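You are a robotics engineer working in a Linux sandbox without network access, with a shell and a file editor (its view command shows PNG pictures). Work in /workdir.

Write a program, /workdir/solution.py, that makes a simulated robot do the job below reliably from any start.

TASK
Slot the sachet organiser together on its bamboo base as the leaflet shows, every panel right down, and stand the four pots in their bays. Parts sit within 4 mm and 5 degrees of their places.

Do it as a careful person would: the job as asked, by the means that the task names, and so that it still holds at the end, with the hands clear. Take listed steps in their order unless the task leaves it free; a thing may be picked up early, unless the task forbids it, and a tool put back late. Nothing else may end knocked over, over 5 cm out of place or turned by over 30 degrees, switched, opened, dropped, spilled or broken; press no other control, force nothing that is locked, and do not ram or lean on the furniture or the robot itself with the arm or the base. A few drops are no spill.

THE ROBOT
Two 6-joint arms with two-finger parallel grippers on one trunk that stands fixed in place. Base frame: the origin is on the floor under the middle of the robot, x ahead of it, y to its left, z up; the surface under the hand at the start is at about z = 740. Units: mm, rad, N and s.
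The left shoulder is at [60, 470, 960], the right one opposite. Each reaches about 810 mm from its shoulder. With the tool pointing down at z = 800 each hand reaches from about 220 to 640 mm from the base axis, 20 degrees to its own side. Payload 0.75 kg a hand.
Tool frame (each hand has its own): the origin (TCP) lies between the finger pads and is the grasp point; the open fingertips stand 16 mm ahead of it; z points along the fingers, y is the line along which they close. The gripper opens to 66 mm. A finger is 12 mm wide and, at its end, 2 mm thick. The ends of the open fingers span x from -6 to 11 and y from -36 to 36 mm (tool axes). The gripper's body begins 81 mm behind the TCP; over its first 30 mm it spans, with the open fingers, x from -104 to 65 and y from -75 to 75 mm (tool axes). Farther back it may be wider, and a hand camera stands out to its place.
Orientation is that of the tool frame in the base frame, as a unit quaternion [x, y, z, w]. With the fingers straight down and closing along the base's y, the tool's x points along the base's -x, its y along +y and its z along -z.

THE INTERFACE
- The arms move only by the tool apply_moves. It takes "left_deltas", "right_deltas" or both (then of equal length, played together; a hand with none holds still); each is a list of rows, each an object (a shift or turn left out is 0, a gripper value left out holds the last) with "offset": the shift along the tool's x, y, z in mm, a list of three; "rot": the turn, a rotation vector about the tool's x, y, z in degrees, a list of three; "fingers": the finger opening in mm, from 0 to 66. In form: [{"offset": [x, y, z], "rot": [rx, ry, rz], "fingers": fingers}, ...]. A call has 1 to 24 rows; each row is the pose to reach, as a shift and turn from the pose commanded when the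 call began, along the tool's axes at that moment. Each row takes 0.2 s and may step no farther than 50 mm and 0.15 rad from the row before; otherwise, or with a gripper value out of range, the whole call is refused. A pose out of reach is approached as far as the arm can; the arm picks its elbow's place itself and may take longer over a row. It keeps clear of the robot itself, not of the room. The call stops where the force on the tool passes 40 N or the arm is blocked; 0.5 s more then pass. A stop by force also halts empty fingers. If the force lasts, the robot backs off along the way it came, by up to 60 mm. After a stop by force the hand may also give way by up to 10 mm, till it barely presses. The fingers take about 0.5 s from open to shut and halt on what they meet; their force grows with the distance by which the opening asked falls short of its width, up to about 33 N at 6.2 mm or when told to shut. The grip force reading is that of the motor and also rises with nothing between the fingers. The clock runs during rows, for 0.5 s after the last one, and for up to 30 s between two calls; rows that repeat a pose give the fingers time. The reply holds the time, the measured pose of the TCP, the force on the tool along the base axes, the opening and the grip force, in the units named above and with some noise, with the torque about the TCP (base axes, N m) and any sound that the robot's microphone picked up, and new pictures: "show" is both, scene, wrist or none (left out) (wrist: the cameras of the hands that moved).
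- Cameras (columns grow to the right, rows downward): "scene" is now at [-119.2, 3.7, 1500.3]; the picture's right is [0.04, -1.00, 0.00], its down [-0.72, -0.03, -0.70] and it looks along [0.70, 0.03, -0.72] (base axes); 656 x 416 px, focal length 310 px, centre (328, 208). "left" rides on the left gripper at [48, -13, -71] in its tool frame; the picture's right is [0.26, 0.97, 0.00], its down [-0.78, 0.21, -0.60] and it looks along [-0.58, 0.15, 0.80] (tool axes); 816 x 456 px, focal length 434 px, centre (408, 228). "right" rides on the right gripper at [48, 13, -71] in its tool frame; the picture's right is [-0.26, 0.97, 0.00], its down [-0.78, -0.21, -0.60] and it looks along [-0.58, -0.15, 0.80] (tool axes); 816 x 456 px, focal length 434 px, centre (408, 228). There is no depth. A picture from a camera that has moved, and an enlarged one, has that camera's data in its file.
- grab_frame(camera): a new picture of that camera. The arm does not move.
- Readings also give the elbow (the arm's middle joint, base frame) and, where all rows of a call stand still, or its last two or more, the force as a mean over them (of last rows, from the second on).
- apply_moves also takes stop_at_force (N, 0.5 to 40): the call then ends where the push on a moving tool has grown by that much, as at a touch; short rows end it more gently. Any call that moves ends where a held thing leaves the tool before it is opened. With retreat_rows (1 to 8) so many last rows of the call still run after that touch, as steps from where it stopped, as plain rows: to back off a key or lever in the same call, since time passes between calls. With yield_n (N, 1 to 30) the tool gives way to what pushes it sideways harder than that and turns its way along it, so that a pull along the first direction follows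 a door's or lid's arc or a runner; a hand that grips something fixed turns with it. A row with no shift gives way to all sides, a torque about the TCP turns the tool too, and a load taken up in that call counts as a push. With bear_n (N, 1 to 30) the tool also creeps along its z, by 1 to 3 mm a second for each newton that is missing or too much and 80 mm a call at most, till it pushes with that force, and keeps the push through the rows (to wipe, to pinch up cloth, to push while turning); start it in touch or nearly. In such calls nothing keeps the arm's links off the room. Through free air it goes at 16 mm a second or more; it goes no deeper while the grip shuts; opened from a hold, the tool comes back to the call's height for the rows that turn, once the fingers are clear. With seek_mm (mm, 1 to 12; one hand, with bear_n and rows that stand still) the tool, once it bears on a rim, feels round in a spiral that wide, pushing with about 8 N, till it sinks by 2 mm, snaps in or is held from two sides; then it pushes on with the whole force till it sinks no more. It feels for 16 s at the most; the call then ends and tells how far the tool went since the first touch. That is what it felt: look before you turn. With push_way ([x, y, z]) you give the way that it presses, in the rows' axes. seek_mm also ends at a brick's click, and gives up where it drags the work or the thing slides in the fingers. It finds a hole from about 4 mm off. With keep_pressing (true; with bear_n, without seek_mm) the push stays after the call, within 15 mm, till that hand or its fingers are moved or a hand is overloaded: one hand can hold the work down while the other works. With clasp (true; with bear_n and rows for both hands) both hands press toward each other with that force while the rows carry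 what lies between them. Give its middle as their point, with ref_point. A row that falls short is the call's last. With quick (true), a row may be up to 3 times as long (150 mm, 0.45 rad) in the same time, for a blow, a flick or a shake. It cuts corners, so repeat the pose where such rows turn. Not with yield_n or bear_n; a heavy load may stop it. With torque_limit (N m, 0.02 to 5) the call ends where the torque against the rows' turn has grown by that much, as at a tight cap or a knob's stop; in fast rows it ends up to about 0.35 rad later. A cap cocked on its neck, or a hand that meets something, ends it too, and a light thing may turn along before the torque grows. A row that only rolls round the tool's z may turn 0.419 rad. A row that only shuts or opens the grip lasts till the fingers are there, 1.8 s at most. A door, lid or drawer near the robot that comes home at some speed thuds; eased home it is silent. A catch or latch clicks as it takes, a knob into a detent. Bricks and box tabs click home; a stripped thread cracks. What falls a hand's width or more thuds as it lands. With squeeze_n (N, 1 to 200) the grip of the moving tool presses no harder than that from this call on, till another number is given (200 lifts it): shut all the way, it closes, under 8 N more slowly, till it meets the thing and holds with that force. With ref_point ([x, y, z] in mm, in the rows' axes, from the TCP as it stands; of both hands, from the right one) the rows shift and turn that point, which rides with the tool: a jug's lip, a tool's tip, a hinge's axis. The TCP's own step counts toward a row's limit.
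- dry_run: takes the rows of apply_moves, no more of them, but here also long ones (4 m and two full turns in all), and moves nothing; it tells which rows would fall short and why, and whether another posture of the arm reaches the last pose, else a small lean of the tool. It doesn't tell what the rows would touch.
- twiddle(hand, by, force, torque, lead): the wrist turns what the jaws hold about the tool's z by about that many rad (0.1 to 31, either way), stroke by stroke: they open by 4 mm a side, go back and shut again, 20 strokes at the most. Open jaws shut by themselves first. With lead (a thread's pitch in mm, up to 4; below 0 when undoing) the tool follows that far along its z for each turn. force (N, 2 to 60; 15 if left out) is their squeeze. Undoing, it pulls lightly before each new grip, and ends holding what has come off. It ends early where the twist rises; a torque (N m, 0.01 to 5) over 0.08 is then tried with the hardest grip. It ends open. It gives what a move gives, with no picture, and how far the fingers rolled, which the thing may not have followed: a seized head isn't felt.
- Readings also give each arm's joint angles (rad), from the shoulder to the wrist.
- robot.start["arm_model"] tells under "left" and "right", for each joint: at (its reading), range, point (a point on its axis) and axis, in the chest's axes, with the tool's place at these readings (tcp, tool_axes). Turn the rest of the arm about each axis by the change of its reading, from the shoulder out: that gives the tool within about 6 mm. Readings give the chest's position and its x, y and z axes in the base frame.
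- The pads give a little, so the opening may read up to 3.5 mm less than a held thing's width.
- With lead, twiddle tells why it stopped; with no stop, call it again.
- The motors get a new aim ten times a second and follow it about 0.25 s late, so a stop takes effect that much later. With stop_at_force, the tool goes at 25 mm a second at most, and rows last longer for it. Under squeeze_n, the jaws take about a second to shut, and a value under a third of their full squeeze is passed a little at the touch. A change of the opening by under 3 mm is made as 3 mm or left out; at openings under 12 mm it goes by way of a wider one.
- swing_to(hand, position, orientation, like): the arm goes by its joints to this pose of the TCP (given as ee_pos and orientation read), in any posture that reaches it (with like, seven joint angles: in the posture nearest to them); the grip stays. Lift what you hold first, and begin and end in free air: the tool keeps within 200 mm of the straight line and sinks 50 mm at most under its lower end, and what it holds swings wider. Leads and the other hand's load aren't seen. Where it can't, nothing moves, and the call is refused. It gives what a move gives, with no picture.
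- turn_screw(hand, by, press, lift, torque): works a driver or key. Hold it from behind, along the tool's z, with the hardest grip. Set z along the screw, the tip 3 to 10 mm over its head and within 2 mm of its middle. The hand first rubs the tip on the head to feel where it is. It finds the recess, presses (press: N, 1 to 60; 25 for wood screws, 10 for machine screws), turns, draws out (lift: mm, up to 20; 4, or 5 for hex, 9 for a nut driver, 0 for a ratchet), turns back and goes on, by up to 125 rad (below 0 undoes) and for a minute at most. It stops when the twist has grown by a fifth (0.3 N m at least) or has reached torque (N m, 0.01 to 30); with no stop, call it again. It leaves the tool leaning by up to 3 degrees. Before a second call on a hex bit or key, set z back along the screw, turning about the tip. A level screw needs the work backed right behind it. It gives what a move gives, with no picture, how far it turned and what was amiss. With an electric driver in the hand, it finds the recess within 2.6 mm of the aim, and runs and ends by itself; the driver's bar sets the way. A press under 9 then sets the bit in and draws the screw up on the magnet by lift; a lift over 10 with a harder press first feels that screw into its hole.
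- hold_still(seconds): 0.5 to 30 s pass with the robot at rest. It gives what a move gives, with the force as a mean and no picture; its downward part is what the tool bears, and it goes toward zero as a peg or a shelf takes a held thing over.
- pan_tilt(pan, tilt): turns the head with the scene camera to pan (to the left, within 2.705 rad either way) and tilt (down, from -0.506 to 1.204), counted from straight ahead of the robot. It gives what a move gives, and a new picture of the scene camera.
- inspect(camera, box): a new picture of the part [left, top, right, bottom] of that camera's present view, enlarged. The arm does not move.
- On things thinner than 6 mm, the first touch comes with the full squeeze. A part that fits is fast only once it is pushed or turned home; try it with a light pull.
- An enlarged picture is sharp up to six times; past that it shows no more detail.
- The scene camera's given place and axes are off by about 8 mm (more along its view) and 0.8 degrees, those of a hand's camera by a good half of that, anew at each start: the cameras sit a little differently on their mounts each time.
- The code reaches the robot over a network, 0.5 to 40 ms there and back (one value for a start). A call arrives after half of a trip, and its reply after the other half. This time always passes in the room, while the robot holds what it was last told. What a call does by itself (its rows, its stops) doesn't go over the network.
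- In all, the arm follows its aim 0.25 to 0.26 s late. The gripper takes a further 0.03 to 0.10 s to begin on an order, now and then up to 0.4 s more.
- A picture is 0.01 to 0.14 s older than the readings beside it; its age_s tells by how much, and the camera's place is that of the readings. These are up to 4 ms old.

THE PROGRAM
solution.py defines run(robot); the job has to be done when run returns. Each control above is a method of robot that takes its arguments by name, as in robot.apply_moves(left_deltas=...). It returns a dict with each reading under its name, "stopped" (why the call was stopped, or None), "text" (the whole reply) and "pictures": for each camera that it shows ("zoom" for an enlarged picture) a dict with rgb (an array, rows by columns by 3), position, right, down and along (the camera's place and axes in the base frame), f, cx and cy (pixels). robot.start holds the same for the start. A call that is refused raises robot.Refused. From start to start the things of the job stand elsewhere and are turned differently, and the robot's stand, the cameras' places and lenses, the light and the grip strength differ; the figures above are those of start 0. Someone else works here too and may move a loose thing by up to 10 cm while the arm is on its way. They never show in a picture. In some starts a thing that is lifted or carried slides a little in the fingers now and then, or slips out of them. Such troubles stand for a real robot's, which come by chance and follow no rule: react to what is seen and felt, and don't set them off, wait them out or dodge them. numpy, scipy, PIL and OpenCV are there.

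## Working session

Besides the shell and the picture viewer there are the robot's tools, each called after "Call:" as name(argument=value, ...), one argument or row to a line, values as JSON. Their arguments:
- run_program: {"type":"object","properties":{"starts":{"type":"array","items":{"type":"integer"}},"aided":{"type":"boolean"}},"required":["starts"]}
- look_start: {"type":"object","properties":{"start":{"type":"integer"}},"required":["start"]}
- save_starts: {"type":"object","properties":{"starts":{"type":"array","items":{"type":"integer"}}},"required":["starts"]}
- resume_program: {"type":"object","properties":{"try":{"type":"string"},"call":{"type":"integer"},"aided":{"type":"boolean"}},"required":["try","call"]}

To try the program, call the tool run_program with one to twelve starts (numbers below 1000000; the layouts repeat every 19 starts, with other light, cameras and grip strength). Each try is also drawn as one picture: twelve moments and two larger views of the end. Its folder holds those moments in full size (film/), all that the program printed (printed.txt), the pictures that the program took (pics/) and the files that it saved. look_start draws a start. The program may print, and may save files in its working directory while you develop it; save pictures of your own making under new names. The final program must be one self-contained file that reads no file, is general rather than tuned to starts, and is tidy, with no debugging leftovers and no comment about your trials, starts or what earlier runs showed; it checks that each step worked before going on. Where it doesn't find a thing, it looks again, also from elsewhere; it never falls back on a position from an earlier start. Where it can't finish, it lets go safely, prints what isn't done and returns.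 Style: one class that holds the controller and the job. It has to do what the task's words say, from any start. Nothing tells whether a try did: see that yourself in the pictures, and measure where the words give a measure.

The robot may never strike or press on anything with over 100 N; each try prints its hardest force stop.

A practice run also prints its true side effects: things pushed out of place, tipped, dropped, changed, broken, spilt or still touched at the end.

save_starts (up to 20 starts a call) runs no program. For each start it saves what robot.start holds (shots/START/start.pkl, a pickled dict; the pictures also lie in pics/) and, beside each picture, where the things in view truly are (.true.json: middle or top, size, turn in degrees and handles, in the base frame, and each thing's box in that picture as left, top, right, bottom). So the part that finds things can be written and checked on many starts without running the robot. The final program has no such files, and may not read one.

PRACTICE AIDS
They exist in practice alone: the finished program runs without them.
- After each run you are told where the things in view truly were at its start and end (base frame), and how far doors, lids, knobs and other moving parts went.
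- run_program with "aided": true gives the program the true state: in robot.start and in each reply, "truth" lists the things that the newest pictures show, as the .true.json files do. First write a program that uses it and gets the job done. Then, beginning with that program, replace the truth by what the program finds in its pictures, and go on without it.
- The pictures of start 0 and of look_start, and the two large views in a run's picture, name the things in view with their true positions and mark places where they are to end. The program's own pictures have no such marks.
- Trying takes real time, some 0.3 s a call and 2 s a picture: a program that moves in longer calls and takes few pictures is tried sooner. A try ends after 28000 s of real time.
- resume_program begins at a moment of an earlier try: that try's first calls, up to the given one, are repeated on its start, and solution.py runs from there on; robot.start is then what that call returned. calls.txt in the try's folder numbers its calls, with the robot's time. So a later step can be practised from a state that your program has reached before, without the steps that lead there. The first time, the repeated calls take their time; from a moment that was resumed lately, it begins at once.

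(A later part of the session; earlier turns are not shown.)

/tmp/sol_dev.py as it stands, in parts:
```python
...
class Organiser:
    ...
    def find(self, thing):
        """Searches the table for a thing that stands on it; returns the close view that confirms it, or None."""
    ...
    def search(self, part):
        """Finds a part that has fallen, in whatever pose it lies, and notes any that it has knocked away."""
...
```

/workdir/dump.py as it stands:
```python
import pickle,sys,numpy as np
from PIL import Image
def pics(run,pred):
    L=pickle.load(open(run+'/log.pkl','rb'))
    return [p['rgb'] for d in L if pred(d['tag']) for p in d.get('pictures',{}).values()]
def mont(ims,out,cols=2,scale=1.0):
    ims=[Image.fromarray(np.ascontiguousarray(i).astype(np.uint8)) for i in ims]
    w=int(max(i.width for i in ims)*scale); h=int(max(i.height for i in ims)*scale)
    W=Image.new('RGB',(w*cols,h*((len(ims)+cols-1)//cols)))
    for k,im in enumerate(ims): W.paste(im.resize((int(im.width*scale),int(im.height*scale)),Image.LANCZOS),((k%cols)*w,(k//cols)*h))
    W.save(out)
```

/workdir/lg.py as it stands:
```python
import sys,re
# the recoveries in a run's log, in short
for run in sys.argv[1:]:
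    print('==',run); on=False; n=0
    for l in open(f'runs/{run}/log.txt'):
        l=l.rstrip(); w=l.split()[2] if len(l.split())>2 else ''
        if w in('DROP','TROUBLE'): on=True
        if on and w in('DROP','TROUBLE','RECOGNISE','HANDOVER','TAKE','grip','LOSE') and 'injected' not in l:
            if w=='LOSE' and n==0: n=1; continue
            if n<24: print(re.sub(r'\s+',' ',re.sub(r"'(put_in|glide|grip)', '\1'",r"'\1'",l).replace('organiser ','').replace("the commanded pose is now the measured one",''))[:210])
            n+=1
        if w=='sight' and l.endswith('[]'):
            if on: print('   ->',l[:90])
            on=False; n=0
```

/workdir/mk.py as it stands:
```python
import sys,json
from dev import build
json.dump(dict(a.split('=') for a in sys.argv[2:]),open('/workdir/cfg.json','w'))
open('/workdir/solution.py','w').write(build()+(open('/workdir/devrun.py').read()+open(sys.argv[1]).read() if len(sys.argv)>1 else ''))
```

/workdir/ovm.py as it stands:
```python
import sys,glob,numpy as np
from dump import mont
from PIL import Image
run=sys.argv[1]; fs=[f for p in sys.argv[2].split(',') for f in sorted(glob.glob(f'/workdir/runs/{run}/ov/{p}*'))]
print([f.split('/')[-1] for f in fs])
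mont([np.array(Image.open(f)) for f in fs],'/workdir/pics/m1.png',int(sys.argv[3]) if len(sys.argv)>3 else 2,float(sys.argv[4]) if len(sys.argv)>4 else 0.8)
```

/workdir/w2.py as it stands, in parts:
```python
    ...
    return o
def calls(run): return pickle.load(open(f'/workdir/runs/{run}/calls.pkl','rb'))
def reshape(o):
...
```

```bash
cd /workdir && python3 mk.py && wc solution.py && python3 lg.py 022_start64 022_start56
```

```text
 1810 11413 98888 solution.py
== 022_start64
[194 311s] DROP divider row 6 of 26 at [537. 442.2 981. ]
[196 314s] LOSE divider
[218 348s] RECOGNISE divider True divider 0.68/287 model [509.6 495.9 806.9] tilt 24 truth divider [510.0, 485.0, 805.0] yaw -94.0 tilt 24
[218 348s] TAKE divider left w57 tilt 66 tips [31. -7. 55.] cost 22.6
[230 378s] LOSE divider
[230 378s] grip left divider 60.5 0.0
[230 378s] TROUBLE Trouble('the left hand did not get hold of the divider') at ['put_in', 'put_in', 'fetch', 'take', 'grip']
[252 410s] RECOGNISE divider True divider 0.75/310 model [509.8 495.2 805.2] tilt 24 truth divider [510.0, 485.0, 805.0] yaw -94.0 tilt 24
[252 410s] TAKE divider left w57 tilt 66 tips [31. -7. 55.] cost 22.6
[264 440s] LOSE divider
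[264 440s] grip left divider 59.8 0.0
[264 440s] TROUBLE Trouble('the left hand did not get hold of the divider') at ['put_in', 'put_in', 'fetch', 'take', 'grip']
[286 472s] RECOGNISE divider True divider 0.75/314 model [509.8 495.4 805.3] tilt 24 truth divider [510.0, 485.0, 805.0] yaw -94.0 tilt 24
[286 472s] TAKE divider left w57 tilt 66 tips [31. -7. 55.] cost 22.6
[297 501s] LOSE divider
[297 501s] grip left divider 59.8 0.2
[297 501s] TROUBLE Trouble('the left hand did not get hold of the divider') at ['put_in', 'put_in', 'fetch', 'take', 'grip']
[319 533s] RECOGNISE divider True divider 0.73/315 model [509.9 495.5 805.3] tilt 24 truth divider [511.0, 485.0, 805.0] yaw -94.0 tilt 24
[319 533s] TAKE divider left w57 tilt 66 tips [31. -7. 55.] cost 22.6
[330 562s] LOSE divider
[330 562s] grip left divider 59.4 0.0
[330 562s] TROUBLE Trouble('the left hand did not get hold of the divider') at ['put_in', 'put_in', 'fetch', 'take', 'grip']
[352 594s] RECOGNISE divider True divider 0.74/319 model [510.1 495.4 805.3] tilt 24 truth divider [511.0, 485.0, 805.0] yaw -94.0 tilt 24
[352 594s] TAKE divider left w57 tilt 66 tips [31. -7. 55.] cost 22.6
== 022_start56
[167 270s] DROP divider row 7 of 9 at [500.7 371.6 866.7]
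[169 273s] LOSE divider
[191 307s] RECOGNISE divider True divider 0.82/352 model [474.4 382.8 800. ] tilt 0 truth divider [472.0, 386.0, 800.0] yaw -114.0 tilt 0
[192 316s] TAKE divider left w4 tilt 15 tips [32.1 0. 55.5] cost 0.4
[198 325s] grip left divider 3.1 27.0
   -> [218 352s]   sight divider 0.5 [-0.  -0.   0.4 -2.3  0.8 -1.5] []
[275 436s] TROUBLE model moved base [29.2 4.5]
[282 448s] grip left divider 3.1 26.9
[325 527s] TROUBLE Trouble('the left hand does not find the groove') at ['put_in', 'put_in', 'slot_divider', 'feel_for_groove', 'feel_for_groove']
   -> [356 576s]   sight divider 0.4 [-0.2  0.5  0.4  4.4  0.2  0.2] []
[438 689s] DROP notched wall row 14 of 31 at [351.2 -46. 938.7]
[441 696s] LOSE notched wall
[462 732s] RECOGNISE notched wall True notched_wall 0.78/467 model [ 274.7 -113. 753.1] tilt 61 truth notched wall [270.0, -109.0, 753.0] yaw 0.0 tilt 62
[462 732s] TAKE notched wall left w57 tilt 21 tips [-31. 7. 13.] cost 10.2
[466 756s] grip left notched wall 60.0 0.1
[466 756s] TROUBLE Trouble('the left arm was stopped: out of reach') at ['put_in', 'put_in', 'fetch', 'take', 'grip', 'approach', 'approach', 'glide', 'follow', 'drive', 'drive']
[479 768s] TAKE notched wall left w57 tilt 20 tips [-31. 7. 13.] cost 10.3
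[483 784s] grip left notched wall 60.0 0.0
[483 784s] TROUBLE Trouble('the left arm was stopped: out of reach') at ['put_in', 'put_in', 'fetch', 'take', 'grip', 'approach', 'approach', 'glide', 'follow', 'drive', 'drive']
[496 797s] TAKE notched wall left w57 tilt 20 tips [-31. 7. 13.] cost 10.3
[500 814s] grip left notched wall 60.0 0.1
[500 814s] TROUBLE Trouble('the left arm was stopped: out of reach') at ['put_in', 'put_in', 'fetch', 'take', 'grip', 'approach', 'approach', 'glide', 'follow', 'drive', 'drive']
[513 827s] TAKE notched wall left w57 tilt 20 tips [-31. 7. 13.] cost 11.2
[517 843s] grip left notched wall 60.0 0.0
[517 843s] TROUBLE Trouble('the left arm was stopped: out of reach') at ['put_in', 'put_in', 'fetch', 'take', 'grip', 'approach', 'approach', 'glide', 'follow', 'drive', 'drive']
[530 856s] TAKE notched wall left w57 tilt 20 tips [-31. 7. 13.] cost 11.4
[534 873s] grip left notched wall 60.0 0.0
[534 873s] TROUBLE Trouble('the left arm was stopped: out of reach') at ['put_in', 'put_in', 'fetch', 'take', 'grip', 'approach', 'approach', 'glide', 'follow', 'drive', 'drive']
[547 886s] TAKE notched wall left w57 tilt 20 tips [-31. 7. 13.] cost 11.6
[551 902s] grip left notched wall 60.0 0.0
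[551 902s] TROUBLE Trouble('the left arm was stopped: out of reach') at ['put_in', 'put_in', 'fetch', 'take', 'grip', 'approach', 'approach', 'glide', 'follow', 'drive', 'drive']
[564 915s] TAKE notched wall left w57 tilt 20 tips [-31. 7. 13.] cost 11.6
[568 932s] grip left notched wall 60.0 0.2
[568 932s] TROUBLE Trouble('the left arm was stopped: out of reach') at ['put_in', 'put_in', 'fetch', 'take', 'grip', 'approach', 'approach', 'glide', 'follow', 'drive', 'drive']
```

Call:
run_program(
  starts=[68,69,70],
)

```text
start 68: the program ran to its end; ended at 723 s after 512 calls; force stops 0; side effects: none; picture: runs/023_start68/film.png
truly, at the start (base frame, mm): organiser base middle [489.0, 7.0, 749.0], turned -83.0 degrees; organiser divider middle [373.0, 364.0, 800.0], turned -88.0 degrees; organiser divider middle [375.0, 326.0, 800.0], turned -88.0 degrees; organiser divider middle [376.0, 288.0, 800.0], turned -88.0 degrees; organiser divider middle [377.0, 250.0, 800.0], turned -88.0 degrees; organiser divider middle [379.0, 212.0, 800.0], turned -88.0 degrees; notched organiser wall middle [411.0, -195.0, 767.0], turned -2.0 degrees; low organiser wall middle [409.0, -275.0, 778.0], turned -2.0 degrees; tall organiser wall middle [410.0, -235.0, 790.0], turned -2.0 degrees; yellow sugar pot middle [629.0, -401.0, 799.0], turned -81.0 degrees; green tea pot middle [320.0, 69.0, 799.0], turned 175.0 degrees; blue coffee pot middle [514.0, -430.0, 799.0], turned -171.0 degrees; red straw pot middle [303.0, -117.0, 799.0], turned 157.0 degrees; divider holder middle [376.0, 288.0, 749.0], turned -88.0 degrees; wall holder middle [410.0, -235.0, 748.0], turned -92.0 degrees; leaflet middle [750.0, 68.0, 873.0], turned -103.0 degrees
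truly, at the end (base frame, mm): organiser base middle [333.0, 27.0, 749.0], turned -90.0 degrees; organiser divider middle [333.0, -97.0, 800.0], turned -90.0 degrees; organiser divider middle [333.0, -35.0, 800.0], turned -90.0 degrees; organiser divider middle [333.0, 27.0, 800.0], turned -90.0 degrees; organiser divider middle [333.0, 89.0, 800.0], turned -90.0 degrees; organiser divider middle [334.0, 151.0, 800.0], turned -90.0 degrees; notched organiser wall middle [271.0, 27.0, 781.0], turned 90.0 degrees; low organiser wall middle [333.0, 27.0, 793.0], turned 90.0 degrees; tall organiser wall middle [395.0, 27.0, 804.0], turned 90.0 degrees; yellow sugar pot middle [365.0, 120.0, 817.0], turned 90.0 degrees; green tea pot middle [366.0, 58.0, 817.0], turned 180.0 degrees; blue coffee pot middle [365.0, -3.0, 817.0], turned -90.0 degrees; red straw pot middle [364.0, -66.0, 817.0], turned -180.0 degrees
Mishap: the right hand cannot reach [ 618. -421.  851.].
The organiser is together and the pots stand in their bays.

start 69: the program ran to its end; ended at 781 s after 545 calls; force stops 0; side effects: none; picture: runs/023_start69/film.png
truly, at the start (base frame, mm): organiser base middle [528.0, 46.0, 749.0], turned -78.0 degrees; organiser divider middle [541.0, 407.0, 800.0], turned -108.0 degrees; organiser divider middle [529.0, 371.0, 800.0], turned -108.0 degrees; organiser divider middle [517.0, 335.0, 800.0], turned -108.0 degrees; organiser divider middle [505.0, 299.0, 800.0], turned -108.0 degrees; organiser divider middle [493.0, 263.0, 800.0], turned -108.0 degrees; notched organiser wall middle [485.0, -155.0, 767.0], turned 0.0 degrees; low organiser wall middle [485.0, -235.0, 778.0], turned 0.0 degrees; tall organiser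 wall middle [485.0, -195.0, 790.0], turned 0.0 degrees; yellow sugar pot middle [498.0, -317.0, 799.0], turned 19.0 degrees; green tea pot middle [349.0, 191.0, 799.0], turned -43.0 degrees; blue coffee pot middle [360.0, -318.0, 799.0], turned 158.0 degrees; red straw pot middle [341.0, -1.0, 799.0], turned -110.0 degrees; divider holder middle [517.0, 335.0, 749.0], turned -108.0 degrees; wall holder middle [485.0, -195.0, 748.0], turned -90.0 degrees
truly, at the end (base frame, mm): organiser base middle [411.0, 71.0, 749.0], turned -105.0 degrees; organiser divider middle [379.0, -49.0, 800.0], turned -104.0 degrees; organiser divider middle [395.0, 12.0, 800.0], turned -104.0 degrees; organiser divider middle [411.0, 72.0, 800.0], turned -105.0 degrees; organiser divider middle [426.0, 131.0, 800.0], turned -105.0 degrees; organiser divider middle [442.0, 191.0, 800.0], turned -105.0 degrees; notched organiser wall middle [350.0, 87.0, 781.0], turned 75.0 degrees; low organiser wall middle [411.0, 71.0, 792.0], turned 75.0 degrees; tall organiser wall middle [471.0, 56.0, 804.0], turned 75.0 degrees; yellow sugar pot middle [464.0, 152.0, 817.0], turned -14.0 degrees; green tea pot middle [449.0, 93.0, 817.0], turned -103.0 degrees; blue coffee pot middle [433.0, 35.0, 817.0], turned -15.0 degrees; red straw pot middle [416.0, -25.0, 817.0], turned -104.0 degrees
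The organiser is together and the pots stand in their bays.

start 70: the program ran to its end; ended at 806 s after 551 calls; force stops 0; side effects: none; picture: runs/023_start70/film.png
truly, at the start (base frame, mm): organiser base middle [550.0, 170.0, 749.0], turned -84.0 degrees; organiser divider middle [548.0, 523.0, 800.0], turned -84.0 degrees; organiser divider middle [552.0, 485.0, 800.0], turned -84.0 degrees; organiser divider middle [555.0, 447.0, 800.0], turned -84.0 degrees; organiser divider middle [559.0, 409.0, 800.0], turned -84.0 degrees; organiser divider middle [563.0, 371.0, 800.0], turned -84.0 degrees; notched organiser wall middle [503.0, -78.0, 767.0], turned -6.0 degrees; low organiser wall middle [495.0, -158.0, 778.0], turned -6.0 degrees; tall organiser wall middle [499.0, -118.0, 790.0], turned -6.0 degrees; yellow sugar pot middle [615.0, -284.0, 799.0], turned -27.0 degrees; green tea pot middle [360.0, 293.0, 799.0], turned 16.0 degrees; blue coffee pot middle [425.0, -260.0, 799.0], turned 121.0 degrees; red straw pot middle [397.0, 126.0, 799.0], turned -123.0 degrees; divider holder middle [555.0, 447.0, 749.0], turned -84.0 degrees; wall holder middle [499.0, -118.0, 748.0], turned -96.0 degrees
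truly, at the end (base frame, mm): organiser base middle [376.0, 126.0, 749.0], turned -93.0 degrees; organiser divider middle [370.0, 2.0, 800.0], turned -93.0 degrees; organiser divider middle [373.0, 64.0, 800.0], turned -93.0 degrees; organiser divider middle [376.0, 126.0, 800.0], turned -93.0 degrees; organiser divider middle [379.0, 188.0, 800.0], turned -93.0 degrees; organiser divider middle [382.0, 250.0, 800.0], turned -93.0 degrees; notched organiser wall middle [314.0, 129.0, 781.0], turned 87.0 degrees; low organiser wall middle [376.0, 126.0, 792.0], turned 87.0 degrees; tall organiser wall middle [438.0, 123.0, 804.0], turned 87.0 degrees; yellow sugar pot middle [412.0, 218.0, 817.0], turned 87.0 degrees; green tea pot middle [410.0, 154.0, 817.0], turned -92.0 degrees; blue coffee pot middle [406.0, 95.0, 817.0], turned -92.0 degrees; red straw pot middle [402.0, 31.0, 817.0], turned 178.0 degrees
The organiser is together and the pots stand in their bays.
```

```bash
cd /workdir && cp solution.py /tmp/fallback_023.py && cp -r src /tmp/src_023 && ls runs/022_start64/ov | sed -n 1,200p | grep -E "^02[0-3]" ; python3 ovm.py 022_start64 0218,0221,0222,0223,0224 2 0.8
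```

```text
0201_063_look_scene.jpg
0202_064_look_scene.jpg
0203_065_look_scene.jpg
0204_066_look_scene.jpg
0205_067_look_scene.jpg
0206_068_look_scene.jpg
0207_069_look_scene.jpg
0218_105_rec_left.jpg
0218_105_rec_right.jpg
0218_105_rec_scene.jpg
0222_107_look_left.jpg
0222_107_look_scene.jpg
0235_108_look_scene.jpg
0236_109_look_scene.jpg
0237_110_look_scene.jpg
0238_111_look_scene.jpg
0239_112_look_scene.jpg
['0218_105_rec_left.jpg', '0218_105_rec_right.jpg', '0218_105_rec_scene.jpg', '0222_107_look_left.jpg', '0222_107_look_scene.jpg']
```

View /workdir/pics/m1.png

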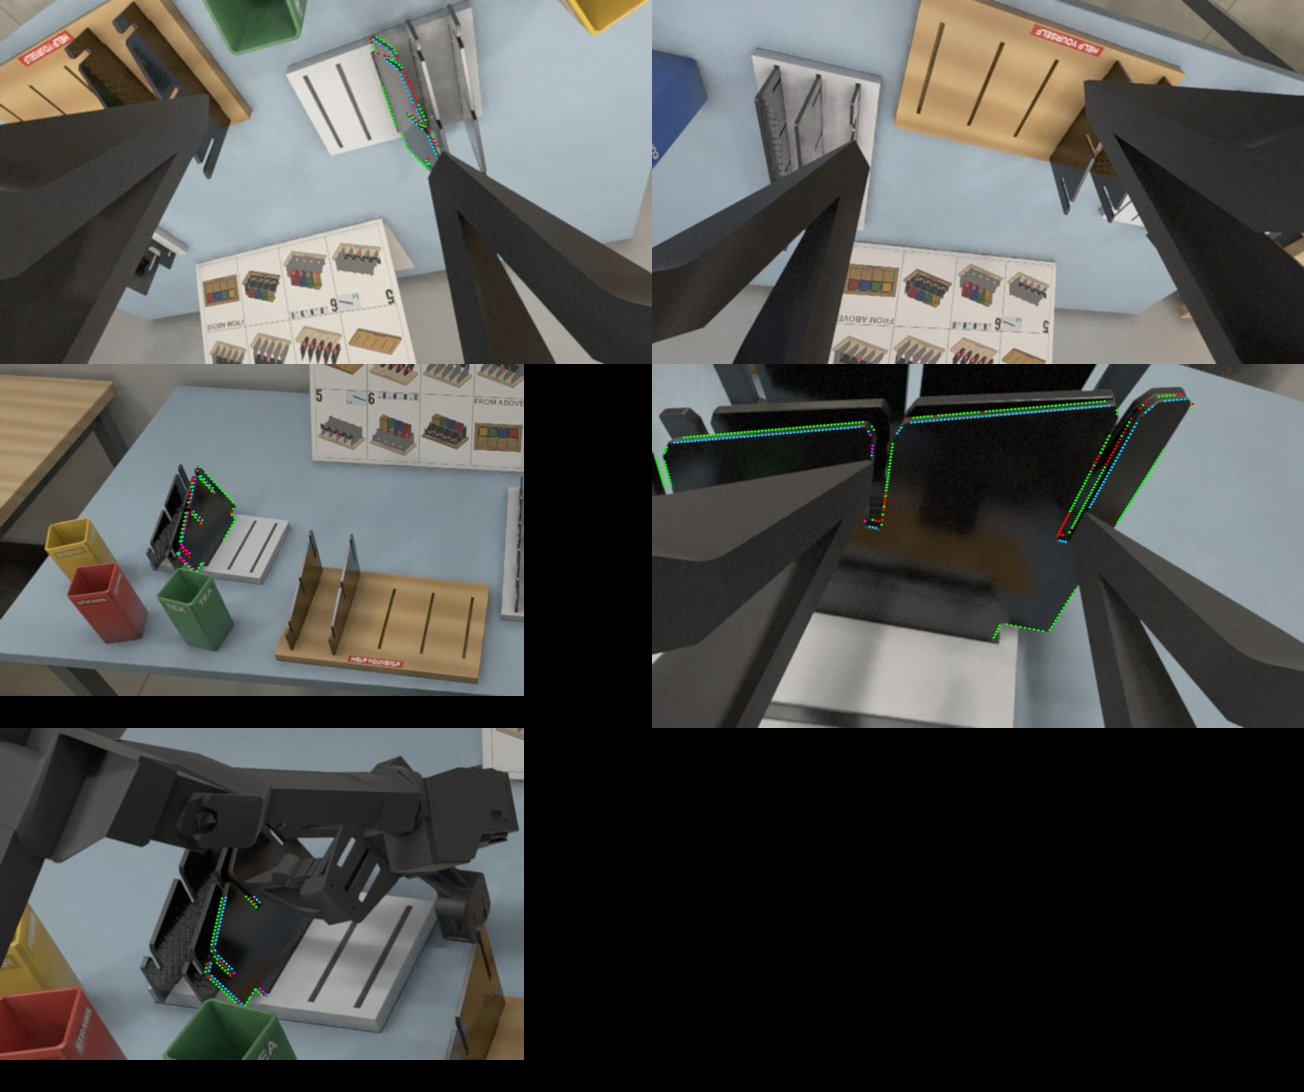

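```bash
cd /workdir && python3 - <<'E'
from w2 import *
for n,k,kw,r in calls('022_start64'):
    if 219<=n<=231: print(n,k,len(kw.get('left_deltas',[])),(kw.get('left_deltas') or [{}])[-1].get('fingers'),r['left_ee_pos'],r['left_finger_gap'],r['left_grasp_force'],r['left_contact_force'],r['stopped'])
E
grep -E "TAKE|grip|RECOG" runs/022_start64/log.txt | tail -32 | cut -c1-150
```

```text
219 apply_moves 20 60.0 [538.7, 419.4, 850.7] 59.6 0.1 [-5.5, 2.5, 1.6] None
220 apply_moves 10 60.0 [542.8, 460.1, 831.8] 59.6 0.1 [3.5, -1.3, 1.0] None
[385 656s] RECOGNISE divider True divider 0.73/314 model [510.2 495.9 805.3] tilt 24 truth organiser divider [511.0, 485.0, 805.0] yaw -94.0 tilt 24
[385 656s] TAKE divider left w57 tilt 66 tips [31. -7. 55.] cost 22.6
[396 685s] grip left divider 59.8 0.0
[396 685s] TROUBLE Trouble('the left hand did not get hold of the divider') at ['put_in', 'put_in', 'put_in', 'fetch', 'take', 'grip', 'grip']
[418 717s] RECOGNISE divider True divider 0.75/320 model [509.9 495.7 805.3] tilt 24 truth organiser divider [511.0, 485.0, 805.0] yaw -94.0 tilt 24
[418 717s] TAKE divider left w57 tilt 66 tips [31. -7. 55.] cost 22.6
[432 750s] grip left divider 59.6 0.0
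[432 750s] TROUBLE Trouble('the left hand did not get hold of the divider') at ['put_in', 'put_in', 'put_in', 'fetch', 'take', 'grip', 'grip']
[454 782s] RECOGNISE divider True divider 0.73/315 model [509.7 495.7 805.3] tilt 24 truth organiser divider [510.0, 486.0, 805.0] yaw -94.0 tilt 24
[454 782s] TAKE divider left w57 tilt 66 tips [31. -7. 55.] cost 22.6
[465 810s] grip left divider 59.8 0.0
[465 810s] TROUBLE Trouble('the left hand did not get hold of the divider') at ['put_in', 'put_in', 'put_in', 'fetch', 'take', 'grip', 'grip']
[487 843s] RECOGNISE divider True divider 0.73/317 model [509.7 495.7 805.3] tilt 24 truth organiser divider [510.0, 486.0, 805.0] yaw -94.0 tilt 24
[487 843s] TAKE divider left w57 tilt 66 tips [31. -7. 55.] cost 22.6
[500 875s] grip left divider 59.8 0.1
[500 875s] TROUBLE Trouble('the left hand did not get hold of the divider') at ['put_in', 'put_in', 'put_in', 'fetch', 'take', 'grip', 'grip']
[522 908s] RECOGNISE divider True divider 0.72/310 model [509.5 495.9 805.2] tilt 24 truth organiser divider [510.0, 486.0, 805.0] yaw -93.0 tilt 24
[522 908s] TAKE divider left w57 tilt 66 tips [31. -7. 55.] cost 22.6
[534 938s] grip left divider 59.4 0.1
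[534 938s] TROUBLE Trouble('the left hand did not get hold of the divider') at ['put_in', 'put_in', 'put_in', 'fetch', 'take', 'grip', 'grip']
[556 970s] RECOGNISE divider True divider 0.74/315 model [509.7 495.9 805.2] tilt 24 truth organiser divider [510.0, 486.0, 805.0] yaw -93.0 tilt 24
[556 970s] TAKE divider left w57 tilt 66 tips [31. -7. 55.] cost 22.6
[572 1005s] grip left divider 59.8 0.2
[572 1005s] TROUBLE Trouble('the left hand did not get hold of the divider') at ['put_in', 'put_in', 'put_in', 'fetch', 'take', 'grip', 'grip']
[594 1037s] RECOGNISE divider True divider 0.74/320 model [510.  495.9 805.2] tilt 24 truth organiser divider [511.0, 486.0, 805.0] yaw -93.0 tilt 24
[594 1037s] TAKE divider left w57 tilt 66 tips [31. -7. 55.] cost 22.6
[604 1065s] grip left divider 59.6 0.2
[604 1065s] TROUBLE Trouble('the left hand did not get hold of the divider') at ['put_in', 'put_in', 'put_in', 'fetch', 'take', 'grip', 'grip']
[626 1097s] RECOGNISE divider True divider 0.72/319 model [509.7 496.1 805.4] tilt 24 truth organiser divider [510.0, 486.0, 805.0] yaw -93.0 tilt 24
[626 1097s] TAKE divider left w57 tilt 66 tips [31. -7. 55.] cost 22.6
[636 1124s] grip left divider 59.8 0.0
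[636 1124s] TROUBLE Trouble('the left hand did not get hold of the divider') at ['put_in', 'put_in', 'put_in', 'fetch', 'take', 'grip', 'grip']Traceback (most recent call last):
  File "<stdin>", line 3, in <module>
KeyError: 'left_ee_pos'
```

```bash
cd /workdir && python3 - <<'E'
from w2 import *
for n,k,kw,r in calls('022_start64'):
    if (219<=n<=231 or 253<=n<=265) and k=='apply_moves': print(n,k,len(kw.get('left_deltas',[])),(kw.get('left_deltas') or [{}])[-1].get('fingers'),r['left_ee_pos'],r['left_finger_gap'],r['left_grasp_force'],r['left_contact_force'],r['stopped'])
E
sed -n '/218 348s/,/230 378s/p' runs/022_start64/log.txt | cut -c1-200
```

```text
219 apply_moves 20 60.0 [538.7, 419.4, 850.7] 59.6 0.1 [-5.5, 2.5, 1.6] None
220 apply_moves 10 60.0 [542.8, 460.1, 831.8] 59.6 0.1 [3.5, -1.3, 1.0] None
223 apply_moves 3 None [543.2, 460.1, 828.5] 59.6 0.1 [-6.8, 4.6, 3.0] None
224 apply_moves 4 None [544.7, 462.2, 827.8] 59.6 0.1 [1.4, -1.5, 0.1] None
225 apply_moves 6 None [544.4, 462.8, 826.0] 59.6 0.0 [-0.6, -0.1, 1.8] None
226 apply_moves 10 None [544.4, 462.8, 816.2] 59.4 0.2 [-6.1, 1.5, 3.4] None
227 apply_moves 4 0.0 [544.7, 462.2, 814.6] 0.0 20.1 [-6.6, 2.7, 2.3] None
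228 apply_moves 4 3.0 [544.7, 462.3, 814.8] 2.0 0.0 [0.8, 0.2, 0.1] None
229 apply_moves 4 60.0 [544.5, 462.1, 814.6] 60.5 0.0 [-0.9, -0.2, 0.1] None
230 apply_moves 10 None [541.7, 421.8, 833.7] 60.5 0.0 [-7.2, 3.7, 1.9] None
231 apply_moves 9 None [541.5, 421.5, 871.6] 60.5 0.0 [8.3, -4.6, -3.0] None
253 apply_moves 20 60.0 [539.3, 418.0, 845.8] 60.1 0.0 [-7.9, 3.2, 2.8] None
254 apply_moves 10 60.0 [542.5, 459.6, 826.5] 60.1 0.1 [6.9, -4.1, -3.3] None
257 apply_moves 4 None [544.5, 462.3, 825.1] 60.1 0.0 [7.2, -2.4, -3.0] None
258 apply_moves 3 None [544.2, 462.5, 825.1] 60.1 0.0 [7.4, -3.7, -3.8] None
259 apply_moves 3 None [543.7, 462.8, 825.4] 60.1 0.0 [7.8, -3.9, -5.3] None
260 apply_moves 10 None [543.5, 463.0, 815.8] 60.1 0.1 [-6.6, 2.2, 3.9] None
261 apply_moves 4 0.0 [544.1, 462.5, 814.8] 0.0 19.4 [-2.8, 1.0, 2.8] None
262 apply_moves 4 3.0 [544.5, 462.3, 814.5] 2.0 0.0 [-1.9, 0.0, 1.5] None
263 apply_moves 4 60.0 [544.4, 462.2, 814.9] 59.8 0.2 [0.5, 0.1, 0.7] None
264 apply_moves 10 None [540.2, 422.1, 830.9] 59.8 0.0 [-3.5, 2.5, -1.3] None
265 apply_moves 9 None [539.8, 421.7, 868.2] 59.8 0.1 [8.4, -4.0, -3.2] None
[218 348s] checkpoint views1
[218 348s] RECOGNISE divider True divider 0.68/287 model [509.6 495.9 806.9] tilt 24 truth organiser divider [510.0, 485.0, 805.0] yaw -94.0 tilt 24
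[218 348s] PUT divider
[218 348s] checkpoint put4
[218 348s] TAKE divider left w57 tilt 66 tips [31. -7. 55.] cost 22.6
[222 363s] look divide [ 0.2  0.9 -1.5  4.2  9.  -0.6] l 1.5/0.8 | 0.86/362 min 0.86
[225 367s]   settle 1 [ 0.1  0.1 -0.7]
[226 370s]   peck side 0.0 z -7.0 [-6.1, 1.5, 3.4]
[230 378s] LOSE divider
```

```bash
cd /workdir && python3 - <<'E'
from w2 import *
for n,k,kw,r in calls('022_start56'):
    if 463<=n<=468: print(n,k,len(kw.get('left_deltas',[])),r.get('left_ee_pos'),r.get('left_joint angles'),r.get('left_elbow'),r.get('stopped'),r['text'][:420].replace('\n',' ') if 'reach' in r['text'] else '')
E
python3 lg.py 022_start61 022_start62 022_start57
```

```text
463 apply_moves 24 [241.7, -66.2, 872.6] [1.223, 0.621, 0.0, 1.314, 0.077, 0.887, -0.429] [136.1, 260.0, 1169.0] None 
464 apply_moves 3 [236.4, -70.3, 808.5] [1.234, 0.726, 0.0, 1.36, 0.093, 0.735, -0.449] [140.9, 240.0, 1144.9] None 
465 apply_moves 10 [237.3, -89.6, 774.4] [1.243, 0.845, 0.0, 1.255, 0.093, 0.717, -0.449] [145.0, 219.9, 1115.0] None time_s: 754.9 left_ee_pos: [237.3, -89.6, 774.4] left_orientation: [0.719, 0.675, -0.095, 0.135] left_contact_force: [-2.7, 8.3, 2.4] left_ft_torque: [0.08, 0.02, -0.04] left_finger_gap: 60.0 left_grasp_force: 0.1 left_joint angles: [1.243, 0.845, 0.0, 1.255, 0.093, 0.717, -0.449] left_elbow: [145.0, 219.9, 1115.0] left hand out of reach, approached as far as the arm can: row 9 (row 9: the arm would meet the robot's 
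466 swing_to 0 [237.1, -89.8, 774.5] [1.244, 0.845, 0.0, 1.253, 0.093, 0.717, -0.449] [145.0, 219.9, 1115.0] None 
467 apply_moves 9 [237.8, -90.5, 814.8] [1.244, 0.778, 0.0, 1.234, 0.08, 0.806, -0.433] [141.2, 230.1, 1132.1] None 
468 apply_moves 0 [237.9, -90.9, 816.2] [1.244, 0.777, 0.0, 1.232, 0.08, 0.808, -0.431] [141.0, 230.9, 1131.9] None 
== 022_start61
[170 262s] DROP divider row 11 of 24 at [442.6 174.7 989.3]
[172 267s] LOSE divider
[194 303s] RECOGNISE divider True divider 0.81/403 model [345.9 203. 789.4] tilt 30 truth divider [351.0, 199.0, 789.0] yaw -95.0 tilt 30
[194 303s] TAKE divider left w57 tilt 60 tips [-31. 7. 40.] cost 16.1
[205 331s] LOSE divider
[205 331s] grip left divider 60.2 0.0
[205 331s] TROUBLE Trouble('the left hand did not get hold of the divider') at ['put_in', 'put_in', 'fetch', 'take', 'grip']
[227 366s] RECOGNISE divider True divider 0.72/364 model [349.3 202.4 786.3] tilt 37 truth divider [354.0, 199.0, 785.0] yaw -95.0 tilt 38
[227 366s] TAKE divider left w57 tilt 53 tips [31. 7. 55.] cost 17.8
[239 395s] LOSE divider
[239 395s] grip left divider 60.0 0.0
[239 395s] TROUBLE Trouble('the left hand did not get hold of the divider') at ['put_in', 'put_in', 'fetch', 'take', 'grip']
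[261 429s] RECOGNISE divider True divider 0.72/316 model [365.1 197.9 786.2] tilt 38 truth divider [369.0, 194.0, 785.0] yaw -95.0 tilt 38
[261 429s] TAKE divider left w57 tilt 52 tips [-31. 7. 40.] cost 15.6
[271 456s] LOSE divider
[271 456s] grip left divider 60.2 0.1
[271 456s] TROUBLE Trouble('the left hand did not get hold of the divider') at ['put_in', 'put_in', 'fetch', 'take', 'grip']
[293 490s] RECOGNISE divider True divider 0.68/317 model [368. 196.7 785.8] tilt 39 truth divider [372.0, 193.0, 785.0] yaw -95.0 tilt 39
[293 490s] TAKE divider left w57 tilt 51 tips [31. 7. 55.] cost 17.7
[304 520s] LOSE divider
[304 520s] grip left divider 60.2 0.1
[304 520s] TROUBLE Trouble('the left hand did not get hold of the divider') at ['put_in', 'put_in', 'fetch', 'take', 'grip']
[326 554s] RECOGNISE divider True divider 0.67/338 model [368.6 198.2 785.7] tilt 39 truth divider [373.0, 194.0, 785.0] yaw -97.0 tilt 39
[326 554s] TAKE divider left w57 tilt 43 tips [-31. 7. 40.] cost 18.9
   -> [538 978s]   sight divider 0.6 [-0.4  0.1  0.5 -0.9  0.7  0.1] []
[635 1117s] DROP low wall row 6 of 28 at [ 415.8 -284.8 966.1]
[638 1123s] LOSE low wall
[659 1155s] RECOGNISE low wall True low_wall 0.80/252 model [ 435.5 -331.4 746.5] tilt 99 truth low wall [429.0, -337.0, 755.0] yaw -3.0 tilt 111
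[659 1155s] TROUBLE Trouble('no hand can get hold of the low wall') at ['put_in', 'put_in', 'fetch']
[671 1177s] TAKE low wall right w57 tilt 11 tips [31. 7. 24.5] cost 13.8
[686 1206s] grip right low wall 56.2 32.3
[687 1212s] HANDOVER right low wall
[689 1225s] TAKE low wall left w4 tilt 46 tips [31. -0. 44.] cost 4.2
[694 1232s] grip left low wall 20.0 0.1
[694 1232s] TROUBLE Trouble('the left arm was stopped: row 1 steps farther than a row can; nothing moved') at ['put_in', 'put_in', 'fetch', 'hand_over', 'hand_over', 'grip', 'approach', 'approach', 'settle', 's
[706 1248s] HANDOVER right low wall
[708 1260s] TAKE low wall left w4 tilt 53 tips [31. -0. 44.] cost 4.4
[719 1275s] grip left low wall 3.0 33.1
   -> [751 1319s]   sight low wall -0.1 [ 0.8 -0.1 -0.2 -1.  -0.5 -0.8] []
[906 1532s] DROP red pot row 9 of 22 at [ 384.7 -289.5 975.6]
[909 1538s] LOSE red pot
[926 1571s] RECOGNISE red pot True red_pot 0.86/177 model [ 364.2 -415.1 768.8] tilt 91 truth red straw pot [361.0, -419.0, 767.0] yaw 175.0 tilt 90
[927 1582s] TAKE red pot right w55 tilt 51 tips [ 0. 0. 99.] cost 7.6
[937 1596s] grip right red pot 54.2 32.7
   -> [964 1632s]   sight red pot 0.1 [ 0.6 -2.4 -0.4 -3.7  6.5  3.5] []
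== 022_start62
[202 323s] DROP divider row 10 of 27 at [499.3 260.4 979.4]
[204 327s] LOSE divider
[226 362s] RECOGNISE divider True divider 0.83/396 model [391.1 261.3 756.7] tilt 74 truth divider [399.0, 263.0, 757.0] yaw -110.0 tilt 75
[226 362s] TAKE divider left w57 tilt 16 tips [-31. 7. 40.] cost 14.5
[245 403s] LOSE divider
[245 403s] grip left divider 60.0 0.1
[245 403s] TROUBLE Trouble('the left hand did not get hold of the divider') at ['put_in', 'put_in', 'fetch', 'take', 'grip']
[267 435s] RECOGNISE divider True divider 0.87/398 model [401.3 257.8 756.5] tilt 74 truth divider [409.0, 260.0, 756.0] yaw -101.0 tilt 75
[267 435s] TAKE divider left w57 tilt 16 tips [31. 7. 55.] cost 15.8
[275 456s] grip left divider 56.2 33.4
[276 460s] HANDOVER left divider
[278 470s] TAKE divider right w4 tilt 56 tips [28.5 0. 27.5] cost 8.9
[283 477s] grip right divider 19.9 0.1
[283 477s] TROUBLE Trouble('the right arm was stopped: row 1 steps farther than a row can; nothing moved') at ['put_in', 'put_in', 'fetch', 'hand_over', 'hand_over', 'grip', 'approach', 'approach', 'settle', 's
[295 495s] HANDOVER left divider
[297 504s] TAKE divider right w4 tilt 40 tips [ 8.5 0. 16. ] cost 8.4
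[302 510s] grip right divider 19.9 0.1
[302 510s] TROUBLE Trouble('the right arm was stopped: row 1 steps farther than a row can; nothing moved') at ['put_in', 'put_in', 'fetch', 'hand_over', 'hand_over', 'grip', 'approach', 'approach', 'settle', 's
[315 532s] HANDOVER left divider
[317 541s] TAKE divider right w4 tilt 56 tips [19.5 0. 9.5] cost 8.8
[321 546s] grip right divider 21.1 0.1
[321 546s] TROUBLE Trouble('the divider is not seen where it should be') at ['put_in', 'put_in', 'fetch', 'hand_over', 'hand_over', 'grip', 'approach', 'approach', 'locate', 'look', 'look']
[324 556s] TROUBLE in stock Trouble('the right arm was stopped: stopped in row 18 (left hand): the held thing left the tool; ') at ['lift', 'glide', 'follow', 'drive', 'drive']
[324 556s] LOSE divider
   -> [400 698s]   sight divider 0.5 [ 0.4  0.2  0.4 -0.6  0.7  0.9] []
[519 872s] DROP low wall row 11 of 32 at [ 367.5 -118.9 966.7]
[522 880s] LOSE low wall
[543 913s] RECOGNISE low wall True low_wall 0.77/677 model [380.9 -76. 793.6] tilt 47 truth low wall [394.0, -74.0, 794.0] yaw 35.0 tilt 47
[544 925s] TAKE low wall right w4 tilt 44 tips [-76. 0. 44.] cost 4.9
[551 936s] grip right low wall 3.1 33.0
   -> [578 968s]   sight low wall -0.1 [ 0.3 -0.9 -0.6 -3.4 -1.9  1.3] []
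[621 1030s] DROP blue pot row 11 of 50 at [ 423.6 -300.8 1025.2]
[624 1036s] LOSE blue pot
[644 1069s] RECOGNISE blue pot True blue_pot 0.98/212 model [ 348.3 -432. 768.8] tilt 90 truth blue coffee pot [368.0, -429.0, 767.0] yaw -34.0 tilt 90
[645 1082s] TAKE blue pot right w55 tilt 40 tips [ 0. 0. 99.] cost 6.4
[652 1094s] grip right blue pot 54.2 32.9
   -> [682 1133s]   sight blue pot -0.5 [-1.3 -1.2 -0.8 -4.7  2.2  6.2] []
== 022_start57
[143 235s] DROP divider row 5 of 13 at [461.6 278.6 891.6]
[145 238s] LOSE divider
[167 273s] RECOGNISE divider True divider 0.82/491 model [410.8 255.6 756.9] tilt 74 truth divider [406.0, 253.0, 757.0] yaw -92.0 tilt 75
[167 273s] TAKE divider left w57 tilt 16 tips [31. 7. 55.] cost 20.8
[179 300s] grip left divider 56.1 33.2
[180 302s] HANDOVER left divider
[182 310s] TAKE divider right w4 tilt 38 tips [18. 0. 21.] cost 8.7
[191 325s] grip right divider 3.1 33.0
[195 334s] HANDOVER right divider
[198 347s] TAKE divider left w4 tilt 60 tips [32.1 0. 55.5] cost 5.8
[206 362s] grip left divider 2.9 33.2
[209 368s] TROUBLE Trouble('the right hand finds no free way') at ['put_in', 'put_in', 'fetch', 'hand_over', 'hand_over', 'park', 'travel']
[212 377s] TROUBLE in stock Trouble('the left hand finds no free way') at ['park', 'travel']
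   -> [242 432s]   sight divider 0.8 [ 0.4  0.2  0.6 -2.   1.4  0.2] []
[330 560s] TROUBLE model moved divider holder [-17.6 33.7]
[338 572s] grip left divider 2.9 32.9
   -> [364 611s]   sight divider 0.6 [-0.3  0.1  0.4 -2.   1.7  2.2] []
[442 717s] DROP notched wall row 12 of 34 at [392. -70.8 931.6]
[445 724s] LOSE notched wall
[467 760s] RECOGNISE notched wall True notched_wall 0.87/653 model [ 374.8 -104.1 758.7] tilt 92 truth notched wall [371.0, -106.0, 759.0] yaw -19.0 tilt 91
[467 760s] TAKE notched wall right w57 tilt 2 tips [-93. 7. 13.] cost 8.2
[476 788s] grip right notched wall 56.1 33.0
[477 791s] HANDOVER right notched wall
[480 807s] TAKE notched wall left w4 tilt 37 tips [14. -0. 21.] cost 4.6
[487 817s] grip left notched wall 3.3 32.7
   -> [518 856s]   sight notched wall 0.1 [-0.4  0.4 -0.  -2.6  0.3  0.5] []
[565 928s] DROP red pot row 12 of 24 at [ 398.3 -223.6 996.8]
[568 934s] LOSE red pot
[587 968s] RECOGNISE red pot True red_pot 0.89/177 model [ 411.6 -344.3 769.2] tilt 90 truth red straw pot [409.0, -346.0, 767.0] yaw 101.0 tilt 90
[588 981s] TAKE red pot right w55 tilt 50 tips [ 0. 0. 99.] cost 6.7
[597 993s] grip right red pot 54.1 32.3
   -> [633 1040s]   sight red pot -0.1 [ 2.9 -0.8 -0.5 -3.3 -5.5  5.9] []
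```

```bash
cd /workdir && python3 - <<'E'
from w2 import *
import os,re,collections
c=collections.Counter()
for run in sorted(os.listdir('runs')):
    if not os.path.exists(f'runs/{run}/calls.pkl'): continue
    try: L=calls(run)
    except Exception as e: continue
    seen=set()
    for n,k,kw,r in L:
        t=r.get('text','')
        if 'out of reach' in t:
            m=re.search(r'(left|right) hand out of reach.*',t)
            h=m[1]; key=(h,m[0][m[0].find('('):m[0].find('(')+110].replace('\n',' '))
            key2=(h,tuple(np.round(np.array(r[h+'_ee_pos'])/20)))
            if key2 not in seen: print(run,n,r[h+'_ee_pos'],r[h+'_orientation'],key[1])
            seen.add(key2)
E
```

```text
019_start38 137 [302.5, -277.8, 877.7] [0.871, -0.021, 0.491, -0.017] (row 8: the arm would meet the robot's body; short by 10.0 mm and 0.0 rad)
021_start53 139 [-73.8, 61.3, 1086.2] [0.555, 0.831, 0.02, 0.014] (row 1: the arm would meet the robot's body; short by 30.0 mm and 0.035 rad)
021_start53 153 [-83.3, 44.4, 1038.8] [0.571, 0.82, 0.019, 0.013] (row 1: the arm would meet the robot's body; short by 12.0 mm and 0.017 rad)
021_start53 155 [-83.0, 44.1, 1065.9] [0.57, 0.821, 0.019, 0.013] (row 7: the arm would meet the robot's body; short by 8.0 mm and 0.0 rad)
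022_start56 465 [237.3, -89.6, 774.4] [0.719, 0.675, -0.095, 0.135] (row 9: the arm would meet the robot's body; short by 5.0 mm and 0.0 rad)
022_start56 482 [237.3, -90.7, 773.6] [0.718, 0.677, -0.093, 0.133] (row 9: the arm would meet the robot's body; short by 4.0 mm and 0.0 rad)
022_start56 499 [238.4, -92.8, 768.0] [0.719, 0.676, -0.089, 0.132] (row 10: the arm would meet the robot's body; short by 3.0 mm and 0.0 rad)
```

```bash
cd /workdir && python3 - <<'E'
from w2 import *
for n,k,kw,r in calls('022_start62'):
    if 316<=n<=330 and k in('apply_moves','swing_to'): print(n,k,[a[:5]+str(len(v)) for a,v in kw.items() if 'deltas' in a],r.get('left_ee_pos'),r['left_finger_gap'],r.get('right_ee_pos'),r['right_contact_force'],r.get('stopped'))
E
sed -n '/315 532s/,/324 556s/p' runs/022_start62/log.txt | cut -c1-220; python3 ovm.py 022_start62 0320,0321 2 0.7
```

```text
316 apply_moves ['left_24'] [418.4, 78.9, 1054.8] 56.1 [313.5, -559.7, 1119.0] [4.4, -0.9, 2.1] None
317 apply_moves ['left_4'] [386.1, 17.3, 1043.7] 56.1 [313.4, -559.7, 1118.9] [3.4, -0.4, 2.2] None
318 apply_moves ['right18'] [386.4, 16.7, 1044.3] 56.1 [406.3, -55.8, 1082.5] [-4.0, -4.5, -1.5] None
319 apply_moves ['right5'] [386.4, 16.6, 1044.4] 56.1 [410.6, -44.8, 1074.5] [-4.6, -3.9, -2.2] None
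322 apply_moves ['left_16'] [385.7, 14.2, 1121.1] 56.0 [412.8, -43.0, 1079.7] [-1.2, -1.3, 0.2] None
323 apply_moves ['right19'] [388.4, 14.4, 1126.1] 0.0 [414.0, -45.0, 1178.2] [-1.6, -1.5, -2.2] stopped in row 18 (left hand): the held thing left the tool; the commanded pose is now the measured one
324 swing_to [] [388.4, 14.4, 1126.0] 0.0 [413.2, -45.1, 1178.0] [-3.0, -2.0, -4.6] None
325 apply_moves ['left_9'] [388.6, 14.1, 1168.7] 0.0 [413.2, -45.2, 1178.8] [-2.5, -1.4, -2.8] None
326 apply_moves ['right9'] [388.7, 14.0, 1168.9] 0.0 [413.2, -46.8, 1221.6] [-5.9, -6.1, -6.4] None
327 apply_moves ['left_20'] [295.0, 561.6, 1120.9] 0.0 [413.0, -46.5, 1222.5] [-4.5, -4.2, -4.8] None
328 apply_moves ['right19'] [294.3, 561.9, 1120.2] 0.0 [312.8, -561.2, 1120.5] [4.2, -1.2, 2.3] None
[315 532s] look red po [-0.   0.   0.   0.   0.   0.3] | 0.96/111 min 0.96
[315 532s] PUT divider
[315 532s] checkpoint put7
[315 532s] HANDOVER left divider
[315 532s] checkpoint over3
[317 541s] TAKE divider right w4 tilt 56 tips [19.5  0.   9.5] cost 8.8
[321 546s] look-WIDE divide [0. 0. 0. 0. 0. 0.] r 0.0/0.0 | 0.27/171 min 0.27
[321 546s] grip right divider 21.1 0.1
[321 546s] TROUBLE Trouble('the divider is not seen where it should be') at ['put_in', 'put_in', 'put_in', 'fetch', 'hand_over', 'hand_over', 'grip', 'grip', 'approach', 'approach', 'locate', 'look', 'look']
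[321 546s] checkpoint trouble5
[321 546s] STOCK
[324 556s] TROUBLE in stock Trouble('the right arm was stopped: stopped in row 18 (left hand): the held thing left the tool; the commanded pose is now the measured one') at ['lift', 'glide', 'glide', 'follow', 'drive', '
['0321_147_look_right.jpg', '0321_147_look_scene.jpg', '0321_148_look_right.jpg', '0321_148_look_scene.jpg']
```

View /workdir/pics/m1.png

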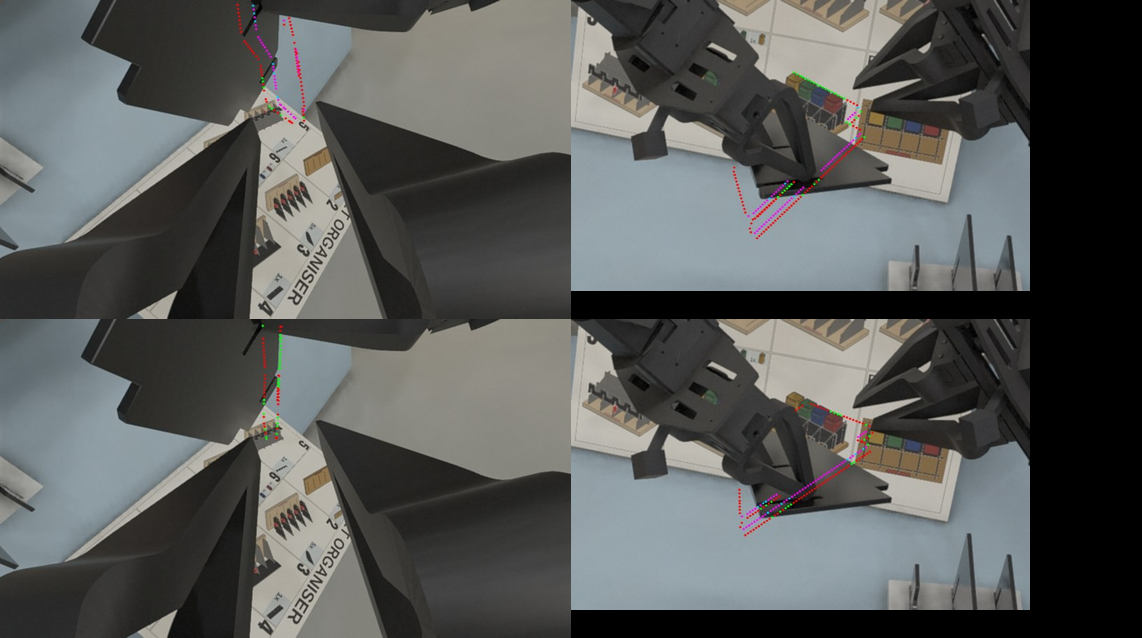

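```bash
cd /workdir && python3 - <<'E'
from w2 import *
import os,re
for run in sorted(os.listdir('runs')):
    f=f'runs/{run}/calls.txt'
    if not os.path.exists(f'runs/{run}/calls.pkl') or int(run[:3])<10: continue
    try: L=calls(run)
    except Exception as e: continue
    for i,(n,k,kw,r) in enumerate(L):
        st=r.get('stopped') or ''
        if 'left the tool' in st:
            h='left' if 'left_deltas' in kw else 'right'
            rows=kw[h+'_deltas']
            if any('fingers' in x for x in rows): continue
            prev=[x for x in L[:i] if h+'_ee_pos' in x[3]][-1][3]
            print(run,n,h,'from',prev[h+'_ee_pos'],'at',r[h+'_ee_pos'],'gap',prev[h+'_finger_gap'],st[:22],'of',len(rows))
E
grep -E "TAKE|TROUBLE|RECOG" runs/021_start53/log.txt | head -8 | cut -c1-200
```

```text
017_start16 277 right from [463.4, -129.2, 826.0] at [463.6, -129.6, 867.2] gap 3.1 stopped in row 9 (righ of 9
017_start17 201 left from [504.8, 394.4, 871.4] at [415.4, 82.9, 900.7] gap 3.1 stopped in row 24 (lef of 24
018_start38 94 right from [475.5, -356.5, 855.9] at [477.4, -356.3, 896.7] gap 54.2 stopped in row 9 (righ of 9
018_start39 79 right from [338.6, 11.0, 851.5] at [338.7, 11.2, 885.9] gap 54.1 stopped in row 8 (righ of 9
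018_start41 349 right from [448.5, -76.3, 817.4] at [442.1, -66.7, 938.3] gap 3.4 stopped in row 8 (righ of 24
019_start17 490 left from [466.9, 616.6, 854.3] at [469.1, 616.7, 892.9] gap 54.3 stopped in row 9 (left of 9
019_start38 80 right from [295.1, -23.2, 852.4] at [294.9, -23.4, 885.7] gap 54.2 stopped in row 8 (righ of 9
021_start51 65 left from [362.9, 292.2, 892.9] at [357.9, 375.7, 887.8] gap 54.1 stopped in row 8 (left of 10
021_start53 114 left from [377.6, 13.4, 892.2] at [368.3, 31.7, 996.1] gap 54.0 stopped in row 6 (left of 24
022_start58 79 right from [338.4, 10.0, 852.6] at [339.8, 10.4, 886.5] gap 54.2 stopped in row 7 (righ of 9
022_start62 323 right from [412.8, -43.0, 1079.7] at [414.0, -45.0, 1178.2] gap 21.1 stopped in row 18 (lef of 19
[57 76s] TAKE green pot left w55 tilt 0 tips [ 0.  0. 99.] cost 1.0
[73 106s] TAKE red pot right w55 tilt 20 tips [ 0.  0. 99.] cost 3.0
[89 135s] TAKE yellow pot right w55 tilt 20 tips [ 0.  0. 99.] cost 1.8
[106 168s] TAKE yellow pot left w55 tilt 10 tips [ 0.  0. 99.] cost 1.5
[115 183s] TROUBLE Trouble('the left arm was stopped: stopped in row 6 (left hand): the held thing left the tool; the commanded pose is now the measured one') at ['arrange', 'shift_pot', 'travel', 'fo
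[136 217s] RECOGNISE yellow pot False  model [  41.  -193.3  858.8] tilt 169 truth yellow sugar pot [285.0, 298.0, 27.0] yaw 145.0 tilt 90
[140 229s] TROUBLE in stock Trouble('the left arm was stopped: out of reach') at ['search', 'views_round', 'travel', 'follow', 'drive', 'drive']
[154 248s] TROUBLE in stock Trouble('the left arm was stopped: out of reach') at ['search', 'views_round', 'travel', 'follow', 'drive', 'drive']
```

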